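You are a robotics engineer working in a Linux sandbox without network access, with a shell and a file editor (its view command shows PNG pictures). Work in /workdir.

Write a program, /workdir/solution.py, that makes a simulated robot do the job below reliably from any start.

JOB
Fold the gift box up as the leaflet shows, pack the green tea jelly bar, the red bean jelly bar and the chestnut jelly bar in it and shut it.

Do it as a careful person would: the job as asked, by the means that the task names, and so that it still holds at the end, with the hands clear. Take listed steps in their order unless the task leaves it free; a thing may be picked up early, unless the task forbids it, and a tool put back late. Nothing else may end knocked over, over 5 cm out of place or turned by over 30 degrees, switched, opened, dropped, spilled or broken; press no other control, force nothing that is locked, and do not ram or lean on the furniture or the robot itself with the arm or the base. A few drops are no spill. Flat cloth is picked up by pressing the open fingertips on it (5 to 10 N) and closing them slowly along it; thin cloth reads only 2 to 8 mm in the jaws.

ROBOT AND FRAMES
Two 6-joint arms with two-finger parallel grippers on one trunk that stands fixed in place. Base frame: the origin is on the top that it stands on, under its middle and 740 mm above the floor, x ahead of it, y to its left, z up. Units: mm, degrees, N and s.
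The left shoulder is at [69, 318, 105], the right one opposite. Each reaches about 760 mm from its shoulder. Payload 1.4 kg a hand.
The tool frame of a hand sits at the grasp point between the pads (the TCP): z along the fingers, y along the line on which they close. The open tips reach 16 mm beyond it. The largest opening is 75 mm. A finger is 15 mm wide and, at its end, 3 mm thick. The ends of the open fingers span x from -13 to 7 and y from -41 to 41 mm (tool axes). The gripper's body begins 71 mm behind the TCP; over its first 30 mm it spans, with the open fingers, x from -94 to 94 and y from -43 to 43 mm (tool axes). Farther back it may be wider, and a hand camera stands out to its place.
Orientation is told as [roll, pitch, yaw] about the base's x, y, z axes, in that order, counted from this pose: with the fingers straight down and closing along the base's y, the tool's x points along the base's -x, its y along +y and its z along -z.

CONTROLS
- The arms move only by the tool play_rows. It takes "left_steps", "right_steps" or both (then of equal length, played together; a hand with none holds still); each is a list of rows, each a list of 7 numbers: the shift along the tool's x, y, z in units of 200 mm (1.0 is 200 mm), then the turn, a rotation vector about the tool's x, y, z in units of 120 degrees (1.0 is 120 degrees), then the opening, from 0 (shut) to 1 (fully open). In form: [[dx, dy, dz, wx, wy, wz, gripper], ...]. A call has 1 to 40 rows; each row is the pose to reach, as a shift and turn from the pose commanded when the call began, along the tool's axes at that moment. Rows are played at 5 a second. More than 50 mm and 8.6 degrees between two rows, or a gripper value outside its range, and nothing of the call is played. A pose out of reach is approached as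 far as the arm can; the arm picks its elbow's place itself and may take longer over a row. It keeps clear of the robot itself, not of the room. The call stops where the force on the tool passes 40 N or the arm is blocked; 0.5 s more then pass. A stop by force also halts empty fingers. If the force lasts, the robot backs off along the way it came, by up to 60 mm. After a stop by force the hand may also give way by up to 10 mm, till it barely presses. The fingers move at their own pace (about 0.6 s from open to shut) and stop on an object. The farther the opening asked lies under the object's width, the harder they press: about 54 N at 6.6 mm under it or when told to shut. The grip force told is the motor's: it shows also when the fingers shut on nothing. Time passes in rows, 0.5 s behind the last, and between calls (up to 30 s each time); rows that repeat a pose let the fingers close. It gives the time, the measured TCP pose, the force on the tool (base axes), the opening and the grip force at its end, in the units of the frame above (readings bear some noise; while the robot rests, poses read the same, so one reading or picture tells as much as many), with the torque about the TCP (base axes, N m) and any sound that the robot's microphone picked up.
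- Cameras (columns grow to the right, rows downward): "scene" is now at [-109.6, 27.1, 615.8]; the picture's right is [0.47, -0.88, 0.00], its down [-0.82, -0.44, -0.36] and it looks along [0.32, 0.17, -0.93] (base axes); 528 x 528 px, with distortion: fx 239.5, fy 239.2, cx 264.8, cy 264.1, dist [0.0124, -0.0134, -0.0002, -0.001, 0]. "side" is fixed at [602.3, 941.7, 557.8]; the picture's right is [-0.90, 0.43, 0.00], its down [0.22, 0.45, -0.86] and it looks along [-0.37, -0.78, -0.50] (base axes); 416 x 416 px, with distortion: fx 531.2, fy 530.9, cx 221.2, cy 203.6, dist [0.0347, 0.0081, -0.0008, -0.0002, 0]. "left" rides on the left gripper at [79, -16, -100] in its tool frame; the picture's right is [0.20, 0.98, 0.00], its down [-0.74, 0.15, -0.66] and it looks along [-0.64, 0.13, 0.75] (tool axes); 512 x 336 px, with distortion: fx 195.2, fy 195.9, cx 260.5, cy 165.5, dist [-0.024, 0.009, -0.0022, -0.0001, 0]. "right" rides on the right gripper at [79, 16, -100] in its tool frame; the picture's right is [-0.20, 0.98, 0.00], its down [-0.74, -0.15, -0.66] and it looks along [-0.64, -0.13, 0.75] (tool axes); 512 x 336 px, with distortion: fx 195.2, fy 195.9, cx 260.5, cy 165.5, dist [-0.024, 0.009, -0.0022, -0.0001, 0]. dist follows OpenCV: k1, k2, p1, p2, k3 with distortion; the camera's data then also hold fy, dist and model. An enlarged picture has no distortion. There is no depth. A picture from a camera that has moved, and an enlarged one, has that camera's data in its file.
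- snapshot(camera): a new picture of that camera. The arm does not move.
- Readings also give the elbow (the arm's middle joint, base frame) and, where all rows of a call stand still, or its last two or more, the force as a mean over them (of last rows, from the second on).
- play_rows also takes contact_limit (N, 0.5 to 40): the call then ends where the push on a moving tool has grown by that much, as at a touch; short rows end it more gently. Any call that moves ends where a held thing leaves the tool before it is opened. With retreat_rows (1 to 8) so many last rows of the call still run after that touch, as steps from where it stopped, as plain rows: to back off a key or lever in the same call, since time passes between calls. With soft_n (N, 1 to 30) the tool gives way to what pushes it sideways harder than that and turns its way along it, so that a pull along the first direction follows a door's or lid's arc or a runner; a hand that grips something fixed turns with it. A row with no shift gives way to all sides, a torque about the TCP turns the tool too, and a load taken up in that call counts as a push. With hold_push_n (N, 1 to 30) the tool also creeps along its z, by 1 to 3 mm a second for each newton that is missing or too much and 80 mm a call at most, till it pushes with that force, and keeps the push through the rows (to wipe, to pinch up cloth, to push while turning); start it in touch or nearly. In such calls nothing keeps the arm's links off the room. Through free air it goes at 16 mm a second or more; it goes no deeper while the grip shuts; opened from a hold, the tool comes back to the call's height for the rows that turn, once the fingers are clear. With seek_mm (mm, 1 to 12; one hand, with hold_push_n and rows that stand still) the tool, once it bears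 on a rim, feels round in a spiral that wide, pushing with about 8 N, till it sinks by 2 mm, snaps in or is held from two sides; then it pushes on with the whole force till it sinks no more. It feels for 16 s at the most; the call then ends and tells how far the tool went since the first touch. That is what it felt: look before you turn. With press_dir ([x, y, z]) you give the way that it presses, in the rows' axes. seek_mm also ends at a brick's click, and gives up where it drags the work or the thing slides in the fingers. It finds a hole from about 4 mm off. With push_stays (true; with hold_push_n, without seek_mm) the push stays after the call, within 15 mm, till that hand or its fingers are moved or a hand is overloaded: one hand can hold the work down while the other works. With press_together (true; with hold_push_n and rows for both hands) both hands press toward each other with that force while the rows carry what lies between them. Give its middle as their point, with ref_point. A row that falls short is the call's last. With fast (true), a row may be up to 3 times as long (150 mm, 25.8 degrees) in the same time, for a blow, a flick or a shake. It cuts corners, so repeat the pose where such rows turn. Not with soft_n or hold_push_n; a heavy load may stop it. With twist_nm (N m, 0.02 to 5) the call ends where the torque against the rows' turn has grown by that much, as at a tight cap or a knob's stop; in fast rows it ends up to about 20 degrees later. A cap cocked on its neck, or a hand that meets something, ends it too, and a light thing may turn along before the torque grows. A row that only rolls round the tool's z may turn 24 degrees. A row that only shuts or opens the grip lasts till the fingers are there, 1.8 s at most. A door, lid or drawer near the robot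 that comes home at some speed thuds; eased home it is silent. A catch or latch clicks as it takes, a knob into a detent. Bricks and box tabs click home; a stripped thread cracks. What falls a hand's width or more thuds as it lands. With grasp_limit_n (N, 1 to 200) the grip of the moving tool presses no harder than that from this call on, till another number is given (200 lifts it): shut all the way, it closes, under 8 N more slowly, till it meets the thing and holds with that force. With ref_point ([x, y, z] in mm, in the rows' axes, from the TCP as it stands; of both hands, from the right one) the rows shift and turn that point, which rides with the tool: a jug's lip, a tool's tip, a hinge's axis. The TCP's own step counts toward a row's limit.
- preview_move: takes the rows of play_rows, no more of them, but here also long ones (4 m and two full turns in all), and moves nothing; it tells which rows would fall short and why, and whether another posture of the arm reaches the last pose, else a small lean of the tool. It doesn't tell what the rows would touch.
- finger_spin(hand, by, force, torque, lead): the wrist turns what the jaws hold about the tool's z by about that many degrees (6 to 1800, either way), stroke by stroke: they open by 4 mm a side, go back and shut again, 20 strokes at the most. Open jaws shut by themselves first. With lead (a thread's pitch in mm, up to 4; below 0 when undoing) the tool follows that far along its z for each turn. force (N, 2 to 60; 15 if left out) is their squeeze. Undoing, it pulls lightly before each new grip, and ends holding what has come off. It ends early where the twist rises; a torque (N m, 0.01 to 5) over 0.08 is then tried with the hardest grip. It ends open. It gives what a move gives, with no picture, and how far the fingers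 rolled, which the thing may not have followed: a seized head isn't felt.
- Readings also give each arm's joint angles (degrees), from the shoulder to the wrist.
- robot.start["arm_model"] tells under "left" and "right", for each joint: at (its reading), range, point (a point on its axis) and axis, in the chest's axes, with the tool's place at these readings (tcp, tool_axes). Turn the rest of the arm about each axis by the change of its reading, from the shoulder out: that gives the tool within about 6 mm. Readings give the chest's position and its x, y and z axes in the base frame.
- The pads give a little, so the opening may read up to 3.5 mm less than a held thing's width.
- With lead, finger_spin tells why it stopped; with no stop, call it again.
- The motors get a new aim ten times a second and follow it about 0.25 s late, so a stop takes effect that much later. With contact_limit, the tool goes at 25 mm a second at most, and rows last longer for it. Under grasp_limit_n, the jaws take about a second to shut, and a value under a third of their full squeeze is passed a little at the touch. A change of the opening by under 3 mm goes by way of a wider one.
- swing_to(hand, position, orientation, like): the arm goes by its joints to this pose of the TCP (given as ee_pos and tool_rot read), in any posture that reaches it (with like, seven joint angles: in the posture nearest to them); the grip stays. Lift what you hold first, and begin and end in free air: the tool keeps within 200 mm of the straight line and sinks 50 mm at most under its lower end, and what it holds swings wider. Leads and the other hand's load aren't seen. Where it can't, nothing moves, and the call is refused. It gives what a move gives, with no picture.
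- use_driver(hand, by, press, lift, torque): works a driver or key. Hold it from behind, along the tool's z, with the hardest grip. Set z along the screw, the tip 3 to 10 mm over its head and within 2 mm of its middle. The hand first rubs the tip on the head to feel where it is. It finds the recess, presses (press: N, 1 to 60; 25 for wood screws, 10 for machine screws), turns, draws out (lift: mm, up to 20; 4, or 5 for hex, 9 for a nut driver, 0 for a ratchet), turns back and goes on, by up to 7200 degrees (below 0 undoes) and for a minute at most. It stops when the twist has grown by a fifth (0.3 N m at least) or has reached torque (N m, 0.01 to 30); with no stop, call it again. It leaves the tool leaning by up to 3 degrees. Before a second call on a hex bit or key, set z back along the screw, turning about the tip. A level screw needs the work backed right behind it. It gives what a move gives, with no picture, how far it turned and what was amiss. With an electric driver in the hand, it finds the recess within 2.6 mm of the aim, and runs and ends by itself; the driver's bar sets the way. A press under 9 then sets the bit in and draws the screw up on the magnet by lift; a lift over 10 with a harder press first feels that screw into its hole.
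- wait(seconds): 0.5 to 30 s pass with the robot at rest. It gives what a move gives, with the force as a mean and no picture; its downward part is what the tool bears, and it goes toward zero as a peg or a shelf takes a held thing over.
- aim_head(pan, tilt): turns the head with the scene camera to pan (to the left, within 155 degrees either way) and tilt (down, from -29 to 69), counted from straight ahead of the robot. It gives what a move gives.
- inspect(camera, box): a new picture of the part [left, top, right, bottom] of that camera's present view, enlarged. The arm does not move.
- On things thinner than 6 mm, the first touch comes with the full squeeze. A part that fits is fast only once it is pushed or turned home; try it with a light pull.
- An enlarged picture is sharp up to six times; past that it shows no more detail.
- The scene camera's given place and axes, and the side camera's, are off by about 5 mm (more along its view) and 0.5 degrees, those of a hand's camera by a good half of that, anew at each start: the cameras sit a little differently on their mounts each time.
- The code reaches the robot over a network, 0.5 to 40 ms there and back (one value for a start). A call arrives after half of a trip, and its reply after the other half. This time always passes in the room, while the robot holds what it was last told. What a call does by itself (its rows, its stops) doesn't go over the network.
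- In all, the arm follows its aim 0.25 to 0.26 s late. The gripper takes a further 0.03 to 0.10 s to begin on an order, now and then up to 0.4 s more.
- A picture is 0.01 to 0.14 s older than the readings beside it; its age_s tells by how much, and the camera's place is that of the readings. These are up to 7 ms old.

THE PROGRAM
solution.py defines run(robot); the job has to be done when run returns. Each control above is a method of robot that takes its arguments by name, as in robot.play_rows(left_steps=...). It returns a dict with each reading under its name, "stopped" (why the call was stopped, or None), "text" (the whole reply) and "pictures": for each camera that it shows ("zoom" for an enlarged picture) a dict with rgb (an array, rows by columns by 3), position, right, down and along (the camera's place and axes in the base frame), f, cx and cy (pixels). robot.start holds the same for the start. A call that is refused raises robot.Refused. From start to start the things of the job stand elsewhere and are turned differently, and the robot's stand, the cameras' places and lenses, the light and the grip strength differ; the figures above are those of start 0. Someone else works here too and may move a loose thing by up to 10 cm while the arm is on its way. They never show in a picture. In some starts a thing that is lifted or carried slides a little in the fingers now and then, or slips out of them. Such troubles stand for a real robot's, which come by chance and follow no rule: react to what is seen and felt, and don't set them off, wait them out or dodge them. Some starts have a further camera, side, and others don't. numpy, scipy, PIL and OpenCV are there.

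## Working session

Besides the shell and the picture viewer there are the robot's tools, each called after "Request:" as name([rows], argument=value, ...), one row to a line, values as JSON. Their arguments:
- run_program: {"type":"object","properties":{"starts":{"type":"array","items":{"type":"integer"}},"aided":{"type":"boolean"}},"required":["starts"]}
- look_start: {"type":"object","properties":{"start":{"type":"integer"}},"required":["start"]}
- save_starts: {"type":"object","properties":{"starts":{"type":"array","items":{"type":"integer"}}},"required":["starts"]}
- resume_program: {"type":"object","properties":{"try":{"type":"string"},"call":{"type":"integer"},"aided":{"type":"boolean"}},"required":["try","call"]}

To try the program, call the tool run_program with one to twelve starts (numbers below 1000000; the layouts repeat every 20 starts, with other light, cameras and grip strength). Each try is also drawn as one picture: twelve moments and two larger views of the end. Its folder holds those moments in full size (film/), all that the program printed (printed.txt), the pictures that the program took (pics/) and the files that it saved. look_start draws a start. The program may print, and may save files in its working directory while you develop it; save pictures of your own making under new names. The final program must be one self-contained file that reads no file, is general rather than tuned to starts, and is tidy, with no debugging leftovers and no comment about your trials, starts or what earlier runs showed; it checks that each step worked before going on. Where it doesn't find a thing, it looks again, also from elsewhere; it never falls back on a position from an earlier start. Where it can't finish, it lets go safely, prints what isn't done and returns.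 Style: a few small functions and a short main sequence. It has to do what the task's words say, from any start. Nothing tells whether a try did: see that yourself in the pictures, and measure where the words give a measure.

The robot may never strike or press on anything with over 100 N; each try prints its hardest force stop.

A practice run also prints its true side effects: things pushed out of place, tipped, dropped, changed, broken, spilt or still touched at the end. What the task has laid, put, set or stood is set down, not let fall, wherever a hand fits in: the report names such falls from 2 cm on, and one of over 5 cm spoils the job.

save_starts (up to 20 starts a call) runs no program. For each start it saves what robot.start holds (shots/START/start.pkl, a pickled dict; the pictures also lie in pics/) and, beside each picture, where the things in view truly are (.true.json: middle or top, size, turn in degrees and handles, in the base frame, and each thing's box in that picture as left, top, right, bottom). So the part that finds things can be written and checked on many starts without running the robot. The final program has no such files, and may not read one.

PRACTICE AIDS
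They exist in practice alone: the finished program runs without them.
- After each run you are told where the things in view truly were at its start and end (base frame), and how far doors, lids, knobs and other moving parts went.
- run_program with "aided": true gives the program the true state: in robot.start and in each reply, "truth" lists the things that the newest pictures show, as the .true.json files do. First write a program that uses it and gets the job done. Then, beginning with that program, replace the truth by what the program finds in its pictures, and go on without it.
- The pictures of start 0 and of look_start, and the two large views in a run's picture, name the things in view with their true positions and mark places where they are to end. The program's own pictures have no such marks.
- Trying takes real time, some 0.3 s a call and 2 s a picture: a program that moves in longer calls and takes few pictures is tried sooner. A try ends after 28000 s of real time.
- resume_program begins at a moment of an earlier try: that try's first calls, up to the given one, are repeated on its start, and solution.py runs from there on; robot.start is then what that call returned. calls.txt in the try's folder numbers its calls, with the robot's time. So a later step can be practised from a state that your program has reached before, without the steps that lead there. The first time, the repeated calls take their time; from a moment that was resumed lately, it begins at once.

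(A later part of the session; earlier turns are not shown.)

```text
truly, at the end (base frame, mm): gift box middle [258.0, -37.0, 1.0], turned -92.0 degrees; green tea jelly bar middle [267.0, -81.0, 11.0], turned -2.0 degrees; gift box inside top [262.0, -37.0, 2.0], turned -92.0 degrees; red bean jelly bar middle [270.0, -41.0, 11.0], turned 2.0 degrees; chestnut jelly bar middle [265.0, 3.0, 11.0], turned -3.0 degrees; gift box right wall top middle [256.0, -131.0, 53.0], turned to 89.0 degrees (shut 90.0, open 0.0); gift box right back ear middle [287.0, -132.0, 25.0], turned to 89.5 degrees (shut 90.0, open 0.0); gift box right outer wall middle [256.0, -133.0, 27.0], turned to 89.5 degrees (shut 90.0, open 0.0); gift box right inner wall middle [256.0, -128.0, 28.0], turned to 90.2 degrees (shut 90.0, open 0.0); gift box right lid wing middle [255.0, -123.0, 34.0], turned to 94.2 degrees (shut 90.0, open 0.0); gift box right front ear middle [224.0, -130.0, 26.0], turned to 89.5 degrees (shut 90.0, open 0.0); gift box left wall top middle [261.0, 56.0, 53.0], turned to 88.3 degrees (shut 90.0, open 0.0); gift box left outer wall middle [261.0, 59.0, 27.0], turned to 89.5 degrees (shut 90.0, open 0.0); gift box left back ear middle [292.0, 55.0, 25.0], turned to 89.5 degrees (shut 90.0, open 0.0); gift box left inner wall middle [261.0, 54.0, 28.0], turned to 90.9 degrees (shut 90.0, open 0.0); gift box lid middle [259.0, -37.0, 53.0], turned to 89.2 degrees (shut 90.0, open 0.0)
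truly, parts that move: gift box right front ear turns from 90 (shut) to 0 (open) degrees: -0 at the start, -11.3 to 150.1 on the way, 89.5 at the end; gift box front wall turns from 90 (shut) to 0 (open) degrees: 0 at the start, 0 to 143.1 on the way, 89.2 at the end; gift box left inner wall turns from 90 (shut) to 0 (open) degrees: 0 at the start, 0 to 98.5 on the way, 90.9 at the end; gift box right outer wall turns from 90 (shut) to 0 (open) degrees: 0 at the start, 0 to 90.5 on the way, 89.5 at the end; gift box right wall top turns from 90 (shut) to 0 (open) degrees: 0 at the start, -0.1 to 100.8 on the way, 89 at the end; gift box left wall top turns from 90 (shut) to 0 (open) degrees: 0 at the start, -0.7 to 99.9 on the way, 88.3 at the end; gift box right inner wall turns from 90 (shut) to 0 (open) degrees: 0 at the start, 0 to 100.3 on the way, 90.2 at the end; gift box left front ear turns from 90 (shut) to 0 (open) degrees: -0 at the start, -11.3 to 151.1 on the way, 89.5 at the end

0@2 (182,71,-158) -0 -0 -0 (182,71,-158) -0 -0 -0
1@48 (267,60,-156) -1 -1 -0 (279,54,-156) -1 -1 -0 (276,53,-155) 88 -0 0 =88
2@77 (239,2,-68) 87 -0 0 (240,1,-1) 86 -0 0 (240,1,-1) 86 -0 -0
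3@98 (239,1,-1) 86 89 2 =89
4@111 (269,1,-0) 86 72 3 =89 =88
5@130 (270,1,0) 86 76 1 =88 =88
6@148 !#161 stopped in row 2 (right hand): the held thing left the tool; the comma
 (270,2,-0) 90 89 0 =89 =90 =90
7@174 !#184 stopped in row 2 (left hand): the held thing left the tool; the comman
 (271,1,-1) 90 90 -2 =90 =90 =90
8@197 (271,1,-1) 90 91 -2
9@228 (271,1,-1) 90 90 -0
10@257 (271,1,-1) 90 89 1
11@277 (271,2,-1) 90 87 -2 =97
12@291 (269,-2,-3) 90 86 -0 =95
13@306 (258,-40,-0) 90 85 -17 =74 =-17
14@322 (258,-40,-0) 90 90 1 (258,-40,-1) 91 88 91 =91
15@342 (256,-40,-1) 92 91 90 =90The box is folded, packed and shut.

start 63: the program ran to its end; ended at 809 s after 348 calls; force stops 0; side effects: none; picture: runs/084_start63/film.png
truly, at the start (base frame, mm): gift box middle [183.0, 92.0, 1.0], turned 86.0 degrees; green tea jelly bar middle [146.0, 431.0, 13.0], turned 15.0 degrees; gift box inside top [179.0, 92.0, 2.0], turned 86.0 degrees; red bean jelly bar middle [130.0, 501.0, 13.0], turned 8.0 degrees; chestnut jelly bar middle [115.0, 571.0, 13.0], turned 14.0 degrees; gift box right front ear middle [271.0, 204.0, 1.0], turned to -0.0 degrees (shut 90.0, open 0.0); gift box right inner wall middle [194.0, 270.0, 1.0], turned to 0.0 degrees (shut 90.0, open 0.0); gift box right wall top middle [192.0, 242.0, 1.0], turned to 0.0 degrees (shut 90.0, open 0.0); gift box right outer wall middle [191.0, 213.0, 1.0], turned to 0.0 degrees (shut 90.0, open 0.0); gift box front wall middle [264.0, 87.0, 1.0], turned to 0.0 degrees (shut 90.0, open 0.0); gift box right back ear middle [110.0, 214.0, 1.0], turned to 0.0 degrees (shut 90.0, open 0.0); gift box left front ear middle [256.0, -31.0, 1.0], turned to -0.0 degrees (shut 90.0, open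 0.0); gift box left inner wall middle [172.0, -86.0, 1.0], turned to 0.0 degrees (shut 90.0, open 0.0); gift box left wall top middle [173.0, -58.0, 1.0], turned to 0.0 degrees (shut 90.0, open 0.0); sweets tray middle [130.0, 501.0, 6.0], turned 12.0 degrees; gift box left outer wall middle [175.0, -30.0, 1.0], turned to -0.0 degrees (shut 90.0, open 0.0)
truly, at the end (base frame, mm): gift box middle [258.0, -38.0, 1.0], turned -91.0 degrees; green tea jelly bar middle [262.0, -83.0, 11.0], turned -1.0 degrees; gift box inside top [262.0, -38.0, 2.0], turned -91.0 degrees; red bean jelly bar middle [265.0, -39.0, 11.0], turned -1.0 degrees; chestnut jelly bar middle [263.0, 5.0, 11.0], turned -1.0 degrees; gift box right wall top middle [256.0, -131.0, 53.0], turned to 88.5 degrees (shut 90.0, open 0.0); gift box right back ear middle [288.0, -132.0, 25.0], turned to 89.5 degrees (shut 90.0, open 0.0); gift box right outer wall middle [256.0, -134.0, 27.0], turned to 89.5 degrees (shut 90.0, open 0.0); gift box right inner wall middle [256.0, -128.0, 28.0], turned to 90.7 degrees (shut 90.0, open 0.0); gift box right lid wing middle [255.0, -124.0, 34.0], turned to 94.0 degrees (shut 90.0, open 0.0); gift box right front ear middle [224.0, -131.0, 26.0], turned to 89.5 degrees (shut 90.0, open 0.0); gift box left wall top middle [259.0, 56.0, 53.0], turned to 87.8 degrees (shut 90.0, open 0.0); gift box left back ear middle [290.0, 56.0, 25.0], turned to 89.5 degrees (shut 90.0, open 0.0); gift box left outer wall middle [259.0, 58.0, 27.0], turned to 89.5 degrees (shut 90.0, open 0.0); gift box left inner wall middle [259.0, 53.0, 28.0], turned to 91.4 degrees (shut 90.0, open 0.0); gift box left lid wing middle [258.0, 49.0, 34.0], turned to 93.9 degrees (shut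 90.0, open 0.0)
truly, parts that move: gift box right front ear turns from 90 (shut) to 0 (open) degrees: -0 at the start, -11.6 to 152.2 on the way, 89.5 at the end; gift box right inner wall turns from 90 (shut) to 0 (open) degrees: 0 at the start, 0 to 109.6 on the way, 90.7 at the end; gift box right wall top turns from 90 (shut) to 0 (open) degrees: 0 at the start, 0 to 103.5 on the way, 88.5 at the end; gift box right outer wall turns from 90 (shut) to 0 (open) degrees: 0 at the start, 0 to 90.5 on the way, 89.5 at the end; gift box front wall turns from 90 (shut) to 0 (open) degrees: 0 at the start, 0 to 143.3 on the way, 88.5 at the end; gift box right back ear turns from 90 (shut) to 0 (open) degrees: 0 at the start, -23.3 to 145.6 on the way, 89.5 at the end; gift box left front ear turns from 90 (shut) to 0 (open) degrees: -0 at the start, -11.6 to 149.1 on the way, 89.5 at the end; gift box left inner wall turns from 90 (shut) to 0 (open) degrees: 0 at the start, 0 to 100.8 on the way, 91.4 at the end

0@2 (177,91,177) -0 -1 1 (177,91,177) -0 -1 1
1@48 (256,52,173) -0 -1 1 (255,52,172) 86 -1 1 =86
2@68 (238,0,-68) 87 0 -0 (237,1,-1) 86 0 -0 (237,1,-1) 85 1 -1
3@90 (236,-0,-1) 85 90 2 =90
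4@103 (265,-1,-0) 86 76 0 =87 =88
5@122 (266,-1,-0) 87 77 -0 =89 =87
6@140 (265,-1,-1) 90 90 2 =90 =90 =90
7@165 !#175 stopped in row 2 (left hand): the held thing left the tool; the comman
 (266,-1,-1) 90 90 1 =90 =90 =90
8@188The green tea bar is looked for again: a pose was out of reach
The green tea bar is looked for again: a pose was out of reach
 (266,-1,-1) 90 89 2
9@230 (266,-1,-1) 90 89 2
10@250 (266,-1,-1) 89 89 2
11@276 (266,1,-1) 90 89 -1 =95
12@290 (269,-2,-3) 91 87 -0 =95
13@304 (255,-37,-0) 91 86 -18 =73 =-18
14@320 (255,-37,-0) 90 87 6 (255,-36,-1) 92 85 96 =96
15@340 (252,-37,-0) 93 90 92 =92The box is folded, packed and shut.

start 64: the program ran to its end; ended at 780 s after 332 calls; force stops 0; side effects: none; picture: runs/084_start64/film.png
truly, at the start (base frame, mm): gift box middle [198.0, 107.0, 1.0], turned 108.0 degrees; green tea jelly bar middle [100.0, 551.0, 13.0], turned -131.0 degrees; gift box inside top [194.0, 106.0, 2.0], turned 108.0 degrees; red bean jelly bar middle [151.0, 501.0, 13.0], turned -138.0 degrees; chestnut jelly bar middle [203.0, 451.0, 13.0], turned -132.0 degrees; gift box right front ear middle [237.0, 244.0, 1.0], turned to -0.0 degrees (shut 90.0, open 0.0); gift box front wall middle [276.0, 133.0, 1.0], turned to 0.0 degrees (shut 90.0, open 0.0); gift box right outer wall middle [160.0, 223.0, 1.0], turned to 0.0 degrees (shut 90.0, open 0.0); gift box right wall top middle [151.0, 250.0, 1.0], turned to 0.0 degrees (shut 90.0, open 0.0); gift box right inner wall middle [142.0, 276.0, 1.0], turned to 0.0 degrees (shut 90.0, open 0.0); gift box left inner wall middle [254.0, -62.0, 1.0], turned to 0.0 degrees (shut 90.0, open 0.0); gift box left front ear middle [311.0, 20.0, 1.0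], turned to -0.0 degrees (shut 90.0, open 0.0); gift box left wall top middle [245.0, -36.0, 1.0], turned to 0.0 degrees (shut 90.0, open 0.0); sweets tray middle [151.0, 501.0, 6.0], turned -134.0 degrees; gift box right back ear middle [85.0, 194.0, 1.0], turned to 0.0 degrees (shut 90.0, open 0.0); gift box left outer wall middle [236.0, -9.0, 1.0], turned to -0.0 degrees (shut 90.0, open 0.0)
truly, at the end (base frame, mm): gift box middle [261.0, -34.0, 1.0], turned -91.0 degrees; green tea jelly bar middle [266.0, -78.0, 11.0], turned 179.0 degrees; gift box inside top [265.0, -34.0, 2.0], turned -91.0 degrees; red bean jelly bar middle [270.0, -36.0, 11.0], turned 179.0 degrees; chestnut jelly bar middle [273.0, 6.0, 11.0], turned 179.0 degrees; gift box right wall top middle [260.0, -128.0, 53.0], turned to 89.5 degrees (shut 90.0, open 0.0); gift box right back ear middle [292.0, -128.0, 25.0], turned to 89.5 degrees (shut 90.0, open 0.0); gift box right outer wall middle [260.0, -130.0, 27.0], turned to 89.5 degrees (shut 90.0, open 0.0); gift box right inner wall middle [260.0, -125.0, 28.0], turned to 89.7 degrees (shut 90.0, open 0.0); gift box right lid wing middle [259.0, -120.0, 33.0], turned to 94.1 degrees (shut 90.0, open 0.0); gift box right front ear middle [229.0, -127.0, 25.0], turned to 89.5 degrees (shut 90.0, open 0.0); gift box left wall top middle [262.0, 60.0, 53.0], turned to 88.8 degrees (shut 90.0, open 0.0); gift box left outer wall middle [262.0, 62.0, 27.0], turned to 89.5 degrees (shut 90.0, open 0.0); gift box left back ear middle [293.0, 59.0, 25.0], turned to 89.5 degrees (shut 90.0, open 0.0); gift box left inner wall middle [262.0, 57.0, 28.0], turned to 90.4 degrees (shut 90.0, open 0.0); gift box left lid wing middle [261.0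, 52.0, 33.0], turned to 93.8 degrees (shut 90.0, open 0.0)
truly, parts that move: gift box right front ear turns from 90 (shut) to 0 (open) degrees: -0 at the start, -14.3 to 151.5 on the way, 89.5 at the end; gift box front wall turns from 90 (shut) to 0 (open) degrees: 0 at the start, 0 to 144.6 on the way, 89.9 at the end; gift box right outer wall turns from 90 (shut) to 0 (open) degrees: 0 at the start, 0 to 90.5 on the way, 89.5 at the end; gift box right wall top turns from 90 (shut) to 0 (open) degrees: 0 at the start, 0 to 101.5 on the way, 89.5 at the end; gift box right inner wall turns from 90 (shut) to 0 (open) degrees: 0 at the start, 0 to 102 on the way, 89.7 at the end; gift box left inner wall turns from 90 (shut) to 0 (open) degrees: 0 at the start, 0 to 106.7 on the way, 90.4 at the end; gift box left front ear turns from 90 (shut) to 0 (open) degrees: -0 at the start, -14.3 to 152.8 on the way, 89.5 at the end; gift box left wall top turns from 90 (shut) to 0 (open) degrees: 0 at the start, -0.8 to 100.9 on the way, 88.8 at the end

0@2 (204,102,-162) -1 -0 -1 (204,102,-162) -1 -1 -0
1@48 (279,59,-162) -1 -1 -0 (276,58,-161) 88 -0 -0 =88
2@70 (249,2,-68) 87 0 -0 (244,-1,-1) 87 -0 0 (244,-1,-1) 87 0 -0
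3@91 (243,-1,-1) 87 90 2 =90
4@104 (278,0,-0) 87 77 1 =90 =87
5@123 (280,-0,0) 87 78 -1 =88 =88
6@141 (279,-0,-0) 90 90 0 =89 =90 =90
7@166 (280,-1,-1) 90 89 -1 =90 =90 =90
8@188 (280,-1,-1) 89 92 -5
9@208 (280,-1,-1) 88 91 -4
10@228 (280,-1,-1) 90 89 -0
11@259 (275,-0,-0) 90 91 -3 =95
12@274 (276,-1,-1) 91 88 -3 =95
13@288 (267,-37,0) 90 85 -17 =72 =-17
14@304 (267,-38,-0) 89 88 3 (267,-38,-0) 91 85 97 =97
15@324 (267,-38,-1) 91 91 91 =91The box is folded, packed and shut.

start 65: the program ran to its end; ended at 800 s after 347 calls; force stops 0; side effects: none; picture: runs/084_start65/film.png
truly, at the start (base frame, mm): gift box middle [185.0, 85.0, 1.0], turned 86.0 degrees; green tea jelly bar middle [242.0, 516.0, 13.0], turned 176.0 degrees; gift box inside top [181.0, 86.0, 2.0], turned 86.0 degrees; red bean jelly bar middle [233.0, 445.0, 13.0], turned 169.0 degrees; chestnut jelly bar middle [224.0, 374.0, 13.0], turned 175.0 degrees; sweets tray middle [233.0, 445.0, 6.0], turned 173.0 degrees; gift box left front ear middle [257.0, -38.0, 1.0], turned to -0.0 degrees (shut 90.0, open 0.0); gift box left inner wall middle [173.0, -92.0, 1.0], turned to 0.0 degrees (shut 90.0, open 0.0); gift box left wall top middle [175.0, -64.0, 1.0], turned to 0.0 degrees (shut 90.0, open 0.0); gift box left outer wall middle [177.0, -36.0, 1.0], turned to -0.0 degrees (shut 90.0, open 0.0); gift box right inner wall middle [197.0, 263.0, 1.0], turned to 0.0 degrees (shut 90.0, open 0.0); gift box front wall middle [267.0, 80.0, 1.0], turned to 0.0 degrees (shut 90.0, open 0.0); gift box left back ear middle [97.0, -27.0, 1.0], turned to 0.0 degrees (shut 90.0, open 0.0); gift box right wall top middle [195.0, 235.0, 1.0], turned to 0.0 degrees (shut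 90.0, open 0.0); gift box right outer wall middle [193.0, 207.0, 1.0], turned to 0.0 degrees (shut 90.0, open 0.0)
truly, at the end (base frame, mm): gift box middle [252.0, -40.0, 1.0], turned -95.0 degrees; green tea jelly bar middle [251.0, -84.0, 11.0], turned 174.0 degrees; gift box inside top [256.0, -41.0, 2.0], turned -95.0 degrees; red bean jelly bar middle [258.0, -41.0, 11.0], turned 174.0 degrees; chestnut jelly bar middle [266.0, 0.0, 11.0], turned 171.0 degrees; gift box right wall top middle [244.0, -134.0, 53.0], turned to 88.7 degrees (shut 90.0, open 0.0); gift box right back ear middle [275.0, -136.0, 25.0], turned to 89.5 degrees (shut 90.0, open 0.0); gift box right outer wall middle [243.0, -136.0, 27.0], turned to 89.5 degrees (shut 90.0, open 0.0); gift box right inner wall middle [244.0, -131.0, 28.0], turned to 90.5 degrees (shut 90.0, open 0.0); gift box right lid wing middle [243.0, -126.0, 33.0], turned to 94.2 degrees (shut 90.0, open 0.0); gift box right front ear middle [212.0, -131.0, 26.0], turned to 89.5 degrees (shut 90.0, open 0.0); gift box left wall top middle [261.0, 53.0, 53.0], turned to 88.2 degrees (shut 90.0, open 0.0); gift box left outer wall middle [261.0, 55.0, 27.0], turned to 89.5 degrees (shut 90.0, open 0.0); gift box left back ear middle [292.0, 50.0, 25.0], turned to 89.5 degrees (shut 90.0, open 0.0); gift box back wall middle [308.0, -45.0, 27.0], turned to 90.5 degrees (shut 90.0, open 0.0); gift box left inner wall middle [261.0, 50.0, 28.0], turned to 91.0 degrees (shut 90.0, open 0.0)
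truly, parts that move: gift box left front ear turns from 90 (shut) to 0 (open) degrees: -0 at the start, -12.1 to 149.7 on the way, 89.5 at the end; gift box left inner wall turns from 90 (shut) to 0 (open) degrees: 0 at the start, 0 to 99.7 on the way, 91 at the end; gift box left wall top turns from 90 (shut) to 0 (open) degrees: 0 at the start, -0.8 to 100.9 on the way, 88.2 at the end; gift box left outer wall turns from 90 (shut) to 0 (open) degrees: -0 at the start, -0.6 to 90.5 on the way, 89.5 at the end; gift box right inner wall turns from 90 (shut) to 0 (open) degrees: 0 at the start, 0 to 100.7 on the way, 90.5 at the end; gift box front wall turns from 90 (shut) to 0 (open) degrees: 0 at the start, 0 to 143.5 on the way, 89.3 at the end; gift box left back ear turns from 90 (shut) to 0 (open) degrees: 0 at the start, -24.6 to 149 on the way, 89.5 at the end; gift box right wall top turns from 90 (shut) to 0 (open) degrees: 0 at the start, 0 to 102.1 on the way, 88.7 at the end

0@2 (177,82,176) -1 -1 1 (177,82,176) -1 -1 1
1@48 (252,50,172) -0 -1 0 (260,49,171) -0 -1 0 (259,49,171) 86 -1 0 =86
2@75 (232,5,-69) 86 0 -1 (233,-0,-1) 86 0 -0 (233,-0,-1) 86 1 -1
3@97 (233,-1,-1) 86 91 2 =91
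4@110 (263,-0,-1) 86 78 0 =87 =87
5@129 (264,-0,-1) 87 78 0 =93 =88
6@147 !#160 stopped in row 2 (right hand): the held thing left the tool; the comma
 (264,1,-2) 89 89 -0 =89 =90 =90
7@173 !#183 stopped in row 2 (left hand): the held thing left the tool; the comman
 (264,-0,-2) 90 89 -0 =90 =90 =90
8@196 (264,-0,-2) 91 89 -0
9@225 (264,-0,-2) 91 89 0
10@245 (264,-0,-2) 91 89 0
11@274 (264,-0,-2) 89 89 -3 =96
12@288 (264,-2,-3) 90 86 -3 =95
13@302 (253,-39,1) 91 86 -18 =71 =-18
14@319 (253,-39,0) 89 91 1 (246,-38,2) 95 86 97 =97
15@339 (244,-42,-5) 91 90 93 =93The box is folded, packed and shut.

start 66: the program ran to its end; ended at 795 s after 346 calls; force stops 0; side effects: none; picture: runs/084_start66/film.png
truly, at the start (base frame, mm): gift box middle [186.0, 120.0, 1.0], turned 73.0 degrees; green tea jelly bar middle [230.0, 565.0, 13.0], turned 155.0 degrees; gift box inside top [182.0, 121.0, 2.0], turned 73.0 degrees; red bean jelly bar middle [196.0, 502.0, 13.0], turned 148.0 degrees; chestnut jelly bar middle [161.0, 439.0, 13.0], turned 154.0 degrees; gift box right front ear middle [297.0, 209.0, 1.0], turned to -0.0 degrees (shut 90.0, open 0.0); gift box right inner wall middle [239.0, 290.0, 1.0], turned to 0.0 degrees (shut 90.0, open 0.0); gift box right wall top middle [230.0, 264.0, 1.0], turned to 0.0 degrees (shut 90.0, open 0.0); gift box right outer wall middle [222.0, 237.0, 1.0], turned to 0.0 degrees (shut 90.0, open 0.0); gift box front wall middle [264.0, 96.0, 1.0], turned to 0.0 degrees (shut 90.0, open 0.0); gift box right back ear middle [144.0, 257.0, 1.0], turned to 0.0 degrees (shut 90.0, open 0.0); sweets tray middle [196.0, 502.0, 6.0], turned 152.0 degrees; gift box back wall middle [107.0, 145.0, 1.0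], turned to -0.0 degrees (shut 90.0, open 0.0); gift box left front ear middle [227.0, -16.0, 1.0], turned to -0.0 degrees (shut 90.0, open 0.0); gift box right lid wing middle [60.0, 271.0, 1.0], turned to 0.0 degrees (shut 90.0, open 0.0); gift box left inner wall middle [132.0, -50.0, 1.0], turned to 0.0 degrees (shut 90.0, open 0.0)
truly, at the end (base frame, mm): gift box middle [260.0, -45.0, 1.0], turned -90.0 degrees; green tea jelly bar middle [263.0, -92.0, 11.0], turned -1.0 degrees; gift box inside top [264.0, -45.0, 2.0], turned -90.0 degrees; red bean jelly bar middle [265.0, -58.0, 11.0], turned 4.0 degrees; chestnut jelly bar middle [266.0, -14.0, 11.0], turned 180.0 degrees; gift box right wall top middle [259.0, -139.0, 53.0], turned to 87.4 degrees (shut 90.0, open 0.0); gift box right back ear middle [291.0, -139.0, 26.0], turned to 89.5 degrees (shut 90.0, open 0.0); gift box right outer wall middle [259.0, -141.0, 27.0], turned to 89.5 degrees (shut 90.0, open 0.0); gift box right inner wall middle [259.0, -136.0, 28.0], turned to 91.8 degrees (shut 90.0, open 0.0); gift box right lid wing middle [260.0, -131.0, 32.0], turned to 94.3 degrees (shut 90.0, open 0.0); gift box right front ear middle [228.0, -139.0, 26.0], turned to 89.5 degrees (shut 90.0, open 0.0); gift box left wall top middle [260.0, 49.0, 53.0], turned to 88.5 degrees (shut 90.0, open 0.0); gift box left outer wall middle [260.0, 51.0, 27.0], turned to 89.5 degrees (shut 90.0, open 0.0); gift box left back ear middle [292.0, 48.0, 26.0], turned to 89.5 degrees (shut 90.0, open 0.0); gift box left inner wall middle [260.0, 46.0, 28.0], turned to 90.7 degrees (shut 90.0, open 0.0); gift box left lid wing middle [260.0, 41.0, 32.0], turned to 93.9 degrees (shut 90.0, open 0.0)
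truly, parts that move: gift box right front ear turns from 90 (shut) to 0 (open) degrees: -0 at the start, -11.6 to 151.1 on the way, 89.5 at the end; gift box right inner wall turns from 90 (shut) to 0 (open) degrees: 0 at the start, 0 to 107.1 on the way, 91.8 at the end; gift box right wall top turns from 90 (shut) to 0 (open) degrees: 0 at the start, 0 to 100.7 on the way, 87.4 at the end; gift box right outer wall turns from 90 (shut) to 0 (open) degrees: 0 at the start, 0 to 90.5 on the way, 89.5 at the end; gift box front wall turns from 90 (shut) to 0 (open) degrees: 0 at the start, 0 to 143.3 on the way, 89.5 at the end; gift box right back ear turns from 90 (shut) to 0 (open) degrees: 0 at the start, -22.8 to 145 on the way, 89.5 at the end; gift box back wall turns from 90 (shut) to 0 (open) degrees: -0 at the start, -0.1 to 149.9 on the way, 89 at the end; gift box left front ear turns from 90 (shut) to 0 (open) degrees: -0 at the start, -11.6 to 152.7 on the way, 89.5 at the end

0@2 (186,125,163) 0 -1 1 (186,125,163) -0 -1 2
1@48 (274,49,157) -0 -1 1 (285,48,157) -1 -1 1 (281,49,155) 87 0 -0 =87
2@77 (238,4,-68) 86 -0 1 (241,1,-0) 86 -0 0 (241,1,-0) 86 0 -0
3@99 (240,1,-0) 86 90 2 =90
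4@112 (273,-0,-0) 86 74 3 =90 =86
5@131 (274,0,0) 86 76 1 =89 =87
6@149 (275,2,0) 89 89 1 =89 =90 =90
7@174 !#184 stopped in row 2 (left hand): the held thing left the tool; the comman
 (277,2,1) 89 89 0 =90 =90 =90
8@197 (277,2,1) 89 89 1
9@224 (278,-0,2) 89 89 1
10@246 (278,-1,2) 89 89 1
11@273 (270,-1,1) 90 88 -0 =98
12@288 (270,-2,1) 90 88 -2 =96
13@302 (263,-39,1) 89 85 -15 =71 =-15
14@318 (263,-39,0) 88 90 2 (263,-38,0) 95 86 97 =97
15@338 (261,-39,-0) 91 90 93 =93The box is folded, packed and shut.

start 67: the program ran to its end; ended at 792 s after 342 calls; force stops 0; side effects: none; picture: runs/084_start67/film.png
truly, at the start (base frame, mm): gift box middle [207.0, 104.0, 1.0], turned 105.0 degrees; green tea jelly bar middle [115.0, 468.0, 13.0], turned -93.0 degrees; gift box inside top [203.0, 103.0, 2.0], turned 105.0 degrees; red bean jelly bar middle [187.0, 460.0, 13.0], turned -100.0 degrees; chestnut jelly bar middle [259.0, 452.0, 13.0], turned -94.0 degrees; sweets tray middle [187.0, 460.0, 6.0], turned -96.0 degrees; gift box left inner wall middle [253.0, -68.0, 1.0], turned to 0.0 degrees (shut 90.0, open 0.0); gift box left wall top middle [246.0, -41.0, 1.0], turned to 0.0 degrees (shut 90.0, open 0.0); gift box left front ear middle [316.0, 11.0, 1.0], turned to -0.0 degrees (shut 90.0, open 0.0); gift box left outer wall middle [239.0, -14.0, 1.0], turned to -0.0 degrees (shut 90.0, open 0.0); gift box right inner wall middle [161.0, 276.0, 1.0], turned to 0.0 degrees (shut 90.0, open 0.0); gift box left back ear middle [160.0, -31.0, 1.0], turned to 0.0 degrees (shut 90.0, open 0.0); gift box right wall top middle [168.0, 249.0, 1.0], turned to 0.0 degrees (shut 90.0, open 0.0); lotus root dish middle [70.0, 467.0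, -245.0], turned -48.0 degrees; gift box right front ear middle [254.0, 239.0, 1.0], turned to -0.0 degrees (shut 90.0, open 0.0); gift box right outer wall middle [176.0, 222.0, 1.0], turned to 0.0 degrees (shut 90.0, open 0.0)
truly, at the end (base frame, mm): gift box middle [260.0, -38.0, 1.0], turned -92.0 degrees; green tea jelly bar middle [269.0, -82.0, 11.0], turned 178.0 degrees; gift box inside top [264.0, -38.0, 2.0], turned -92.0 degrees; red bean jelly bar middle [272.0, -40.0, 11.0], turned 178.0 degrees; chestnut jelly bar middle [269.0, 2.0, 11.0], turned 178.0 degrees; gift box right wall top middle [257.0, -132.0, 53.0], turned to 88.0 degrees (shut 90.0, open 0.0); gift box right back ear middle [289.0, -133.0, 26.0], turned to 89.5 degrees (shut 90.0, open 0.0); gift box right outer wall middle [257.0, -134.0, 27.0], turned to 89.5 degrees (shut 90.0, open 0.0); gift box right inner wall middle [257.0, -129.0, 28.0], turned to 91.2 degrees (shut 90.0, open 0.0); gift box right lid wing middle [257.0, -124.0, 34.0], turned to 93.9 degrees (shut 90.0, open 0.0); gift box right front ear middle [225.0, -131.0, 26.0], turned to 89.5 degrees (shut 90.0, open 0.0); gift box left wall top middle [263.0, 56.0, 53.0], turned to 88.2 degrees (shut 90.0, open 0.0); gift box left outer wall middle [263.0, 58.0, 27.0], turned to 89.5 degrees (shut 90.0, open 0.0); gift box left back ear middle [295.0, 55.0, 26.0], turned to 89.5 degrees (shut 90.0, open 0.0); gift box left inner wall middle [263.0, 53.0, 28.0], turned to 91.0 degrees (shut 90.0, open 0.0); gift box left lid wing middle [263.0, 48.0, 34.0], turned to 94.0 degrees (shut 90.0, open 0.0)
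truly, parts that move: gift box left inner wall turns from 90 (shut) to 0 (open) degrees: 0 at the start, 0 to 99.9 on the way, 91 at the end; gift box left wall top turns from 90 (shut) to 0 (open) degrees: 0 at the start, -0.7 to 100.8 on the way, 88.2 at the end; gift box left front ear turns from 90 (shut) to 0 (open) degrees: -0 at the start, -11.4 to 153.7 on the way, 89.5 at the end; gift box left outer wall turns from 90 (shut) to 0 (open) degrees: -0 at the start, -0.7 to 90.5 on the way, 89.5 at the end; gift box right inner wall turns from 90 (shut) to 0 (open) degrees: 0 at the start, -0.1 to 104 on the way, 91.2 at the end; gift box left back ear turns from 90 (shut) to 0 (open) degrees: 0 at the start, -23.4 to 146.4 on the way, 89.5 at the end; gift box right wall top turns from 90 (shut) to 0 (open) degrees: 0 at the start, -0.1 to 94.7 on the way, 88 at the end; gift box right front ear turns from 90 (shut) to 0 (open) degrees: -0 at the start, -11.4 to 148.4 on the way, 89.5 at the end

0@2 (208,103,-165) -1 -1 -0 (208,103,-165) -1 -1 -0
1@48 (268,66,-166) -1 -1 -0 (265,64,-164) 87 -0 0 =87
2@68 (241,8,-68) 87 0 -0 (240,3,-0) 86 -0 -0 (240,3,-0) 86 0 -1
3@89 (240,3,-0) 86 90 1 =90
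4@102 (273,-2,-0) 86 76 2 =90 =86
5@121 (271,-2,0) 86 73 0 =86 =89
6@139 !#152 stopped in row 2 (right hand): the held thing left the tool; the comma
 (270,1,-0) 90 89 -0 =89 =90 =90
7@165 !#175 stopped in row 2 (left hand): the held thing left the tool; the comman
 (269,1,-1) 91 89 -0 =90 =90 =90
8@188 (269,1,-1) 90 90 -2
9@221 (269,1,-1) 91 89 -0
10@250 (269,1,-1) 91 89 -0
11@270 (269,1,-0) 90 89 -2 =97
12@284 (270,1,-1) 91 88 -2 =96
13@298 (261,-38,0) 91 84 -16 =74 =-16
14@314 (260,-38,-0) 91 90 1 (261,-38,-1) 92 85 97 =97
15@334 (259,-38,-2) 94 88 93 =93The box is folded, packed and shut.

start 68: the program ran to its end; ended at 825 s after 357 calls; force stops 0; side effects: none; picture: runs/084_start68/film.png
truly, at the start (base frame, mm): gift box middle [195.0, 65.0, 1.0], turned 78.0 degrees; green tea jelly bar middle [222.0, 370.0, 13.0], turned 13.0 degrees; gift box inside top [191.0, 66.0, 2.0], turned 78.0 degrees; red bean jelly bar middle [210.0, 441.0, 13.0], turned 6.0 degrees; chestnut jelly bar middle [198.0, 512.0, 13.0], turned 12.0 degrees; gift box right front ear middle [299.0, 163.0, 1.0], turned to -0.0 degrees (shut 90.0, open 0.0); gift box right inner wall middle [233.0, 239.0, 1.0], turned to 0.0 degrees (shut 90.0, open 0.0); gift box right wall top middle [227.0, 212.0, 1.0], turned to 0.0 degrees (shut 90.0, open 0.0); gift box right outer wall middle [221.0, 184.0, 1.0], turned to 0.0 degrees (shut 90.0, open 0.0); sweets tray middle [210.0, 441.0, 6.0], turned 10.0 degrees; gift box left front ear middle [249.0, -67.0, 1.0], turned to -0.0 degrees (shut 90.0, open 0.0); gift box right back ear middle [142.0, 197.0, 1.0], turned to 0.0 degrees (shut 90.0, open 0.0); gift box front wall middle [275.0, 48.0, 1.0],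 turned to 0.0 degrees (shut 90.0, open 0.0); gift box left inner wall middle [157.0, -109.0, 1.0], turned to 0.0 degrees (shut 90.0, open 0.0); gift box left wall top middle [163.0, -82.0, 1.0], turned to 0.0 degrees (shut 90.0, open 0.0); gift box left outer wall middle [169.0, -54.0, 1.0], turned to -0.0 degrees (shut 90.0, open 0.0)
truly, at the end (base frame, mm): gift box middle [263.0, -30.0, 1.0], turned -91.0 degrees; green tea jelly bar middle [275.0, -71.0, 11.0], turned 0.0 degrees; gift box inside top [267.0, -30.0, 2.0], turned -91.0 degrees; red bean jelly bar middle [274.0, -26.0, 11.0], turned -1.0 degrees; chestnut jelly bar middle [277.0, 18.0, 11.0], turned -2.0 degrees; gift box right wall top middle [262.0, -124.0, 53.0], turned to 88.3 degrees (shut 90.0, open 0.0); gift box right back ear middle [293.0, -124.0, 25.0], turned to 89.5 degrees (shut 90.0, open 0.0); gift box right outer wall middle [262.0, -126.0, 27.0], turned to 89.5 degrees (shut 90.0, open 0.0); gift box right inner wall middle [262.0, -121.0, 28.0], turned to 90.9 degrees (shut 90.0, open 0.0); gift box right lid wing middle [261.0, -116.0, 34.0], turned to 93.8 degrees (shut 90.0, open 0.0); gift box right front ear middle [229.0, -123.0, 26.0], turned to 89.5 degrees (shut 90.0, open 0.0); gift box left wall top middle [264.0, 63.0, 53.0], turned to 87.8 degrees (shut 90.0, open 0.0); gift box left outer wall middle [265.0, 66.0, 27.0], turned to 89.5 degrees (shut 90.0, open 0.0); gift box left back ear middle [296.0, 63.0, 25.0], turned to 89.5 degrees (shut 90.0, open 0.0); gift box left inner wall middle [264.0, 61.0, 28.0], turned to 91.3 degrees (shut 90.0, open 0.0); gift box left lid wing middle [263.0, 56.0, 34.0], turned to 94.0 degrees (shut 90.0, open 0.0)
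truly, parts that move: gift box right front ear turns from 90 (shut) to 0 (open) degrees: -0 at the start, -12.3 to 149.3 on the way, 89.5 at the end; gift box right inner wall turns from 90 (shut) to 0 (open) degrees: 0 at the start, 0 to 106.7 on the way, 90.9 at the end; gift box right wall top turns from 90 (shut) to 0 (open) degrees: 0 at the start, 0 to 98.2 on the way, 88.3 at the end; gift box right outer wall turns from 90 (shut) to 0 (open) degrees: 0 at the start, 0 to 90.5 on the way, 89.5 at the end; gift box left front ear turns from 90 (shut) to 0 (open) degrees: -0 at the start, -12.3 to 152.8 on the way, 89.5 at the end; gift box right back ear turns from 90 (shut) to 0 (open) degrees: 0 at the start, -21.7 to 146.4 on the way, 89.5 at the end; gift box front wall turns from 90 (shut) to 0 (open) degrees: 0 at the start, 0 to 143.6 on the way, 87.8 at the end; gift box left inner wall turns from 90 (shut) to 0 (open) degrees: 0 at the start, 0 to 106.5 on the way, 91.3 at the end

0@2 (188,58,168) -0 -0 1 (188,58,168) -1 -0 0
1@48 (259,46,165) -0 -1 0 (269,45,165) -0 -1 1 (268,45,165) 88 -1 0 =88
2@75 (233,4,-68) 87 1 -1 (236,4,-0) 86 0 -0 (236,4,-0) 86 0 -0
3@97 (235,4,-1) 86 90 2 =90
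4@110 (265,3,-0) 86 77 0 =89 =89
5@129 (265,3,0) 87 78 -1 =88 =86
6@147 !#160 stopped in row 2 (right hand): the held thing left the tool; the comma
 (266,5,-0) 89 89 1 =90 =90 =90
7@173 (269,4,-1) 90 88 1 =90 =90 =90
8@199 (269,4,-1) 90 88 1
9@234 (269,4,-1) 90 88 1
10@254 (268,4,-1) 90 88 1
11@283 (267,4,3) 90 89 -1 =95
12@298 (269,-3,-3) 90 89 -0 =95
13@313 (256,-37,0) 91 86 -17 =72 =-17
14@329 (260,-37,-0) 90 88 7 (257,-36,-0) 96 85 96 =96
15@349 (255,-37,-1) 93 89 93 =93The box is folded, packed and shut.

start 69: the program ran to its end; ended at 823 s after 359 calls; force stops 0; side effects: none; picture: runs/084_start69/film.png
truly, at the start (base frame, mm): gift box middle [174.0, 103.0, 1.0], turned 62.0 degrees; green tea jelly bar middle [59.0, 466.0, 13.0], turned -95.0 degrees; gift box inside top [170.0, 104.0, 2.0], turned 62.0 degrees; red bean jelly bar middle [130.0, 456.0, 13.0], turned -102.0 degrees; chestnut jelly bar middle [201.0, 446.0, 13.0], turned -96.0 degrees; gift box right inner wall middle [258.0, 260.0, 1.0], turned to 0.0 degrees (shut 90.0, open 0.0); gift box right front ear middle [300.0, 168.0, 1.0], turned to -0.0 degrees (shut 90.0, open 0.0); gift box right wall top middle [245.0, 235.0, 1.0], turned to 0.0 degrees (shut 90.0, open 0.0); gift box right outer wall middle [231.0, 210.0, 1.0], turned to 0.0 degrees (shut 90.0, open 0.0); gift box right back ear middle [158.0, 244.0, 1.0], turned to 0.0 degrees (shut 90.0, open 0.0); gift box front wall middle [246.0, 64.0, 1.0], turned to 0.0 degrees (shut 90.0, open 0.0); sweets tray middle [130.0, 456.0, 6.0], turned -98.0 degrees; gift box right lid wing middle [79.0, 275.0, 1.0], turned to 0.0 degrees (shut 90.0, open 0.0); gift box left front ear middle [189.0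, -39.0, 1.0], turned to -0.0 degrees (shut 90.0, open 0.0); gift box back wall middle [101.0, 141.0, 1.0], turned to -0.0 degrees (shut 90.0, open 0.0); gift box lid middle [30.0, 180.0, 1.0], turned to -0.0 degrees (shut 90.0, open 0.0)
truly, at the end (base frame, mm): gift box middle [258.0, -35.0, 1.0], turned -89.0 degrees; green tea jelly bar middle [266.0, -81.0, 11.0], turned -179.0 degrees; red bean jelly bar middle [267.0, -46.0, 11.0], turned -176.0 degrees; chestnut jelly bar middle [261.0, -2.0, 11.0], turned -178.0 degrees; gift box right wall top middle [259.0, -129.0, 53.0], turned to 88.1 degrees (shut 90.0, open 0.0); gift box right back ear middle [291.0, -128.0, 26.0], turned to 89.5 degrees (shut 90.0, open 0.0); gift box right outer wall middle [259.0, -131.0, 27.0], turned to 89.5 degrees (shut 90.0, open 0.0); gift box right inner wall middle [259.0, -126.0, 28.0], turned to 91.1 degrees (shut 90.0, open 0.0); gift box right lid wing middle [259.0, -121.0, 32.0], turned to 94.3 degrees (shut 90.0, open 0.0); gift box right front ear middle [227.0, -129.0, 26.0], turned to 89.5 degrees (shut 90.0, open 0.0); gift box left wall top middle [257.0, 59.0, 53.0], turned to 88.4 degrees (shut 90.0, open 0.0); gift box left back ear middle [289.0, 59.0, 26.0], turned to 89.5 degrees (shut 90.0, open 0.0); gift box left outer wall middle [257.0, 61.0, 27.0], turned to 89.5 degrees (shut 90.0, open 0.0); gift box left inner wall middle [257.0, 56.0, 28.0], turned to 90.8 degrees (shut 90.0, open 0.0); gift box left lid wing middle [257.0, 51.0, 32.0], turned to 94.2 degrees (shut 90.0, open 0.0); gift box lid middle [260.0, -35.0, 51.0], turned to 92.3 degrees (shut 90.0, open 0.0)
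truly, parts that move: gift box right inner wall turns from 90 (shut) to 0 (open) degrees: 0 at the start, 0 to 109.1 on the way, 91.1 at the end; gift box right front ear turns from 90 (shut) to 0 (open) degrees: -0 at the start, -12.5 to 150.6 on the way, 89.5 at the end; gift box right wall top turns from 90 (shut) to 0 (open) degrees: 0 at the start, 0 to 100.9 on the way, 88.1 at the end; gift box right outer wall turns from 90 (shut) to 0 (open) degrees: 0 at the start, 0 to 90.5 on the way, 89.5 at the end; gift box right back ear turns from 90 (shut) to 0 (open) degrees: 0 at the start, -23.7 to 147 on the way, 89.5 at the end; gift box front wall turns from 90 (shut) to 0 (open) degrees: 0 at the start, 0 to 143.7 on the way, 89.6 at the end; gift box right lid wing turns from 90 (shut) to 0 (open) degrees: 0 at the start, 0 to 172 on the way, 94.3 at the end; gift box left front ear turns from 90 (shut) to 0 (open) degrees: -0 at the start, -12.5 to 152.8 on the way, 89.5 at the end

0@2 (167,100,151) -0 -1 1 (167,100,151) -0 -1 2
1@48 (273,47,147) -0 -1 1 (286,46,147) -0 -1 1 (285,46,146) 88 -0 -0 =88
2@77 (233,5,-68) 87 -0 0 (231,2,-1) 86 -0 0 (231,2,-0) 86 0 -0
3@99 (230,1,-1) 86 90 2 =90
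4@112 (264,-0,-1) 87 78 -0 =89 =86
5@131 (264,-0,-0) 87 77 -1 =88 =86
6@149 (262,1,-0) 90 90 1 =90 =90 =90
7@174 !#184 stopped in row 2 (left hand): the held thing left the tool; the comman
 (263,-1,0) 90 90 1 =90 =90 =90
8@197 !#205 stopped in row 4 (left hand): the held thing left the tool; the comman
The green tea bar is looked for again: stopped in row 4 (left hand): the held thing left the tool; the commanded pose is now the measured one
 (263,-1,0) 90 90 1
9@236 (263,-1,0) 90 90 1
10@265 (263,-1,0) 90 89 1
11@287 (260,-1,1) 90 87 0 =95
12@301 (260,-2,-0) 90 87 -0 =96
13@315 (254,-37,0) 91 86 -17 =70 =-17
14@331 (255,-37,1) 89 89 6 (255,-37,0) 95 85 98 =98
15@351 (250,-37,0) 92 89 94 =94The box is folded, packed and shut.
```

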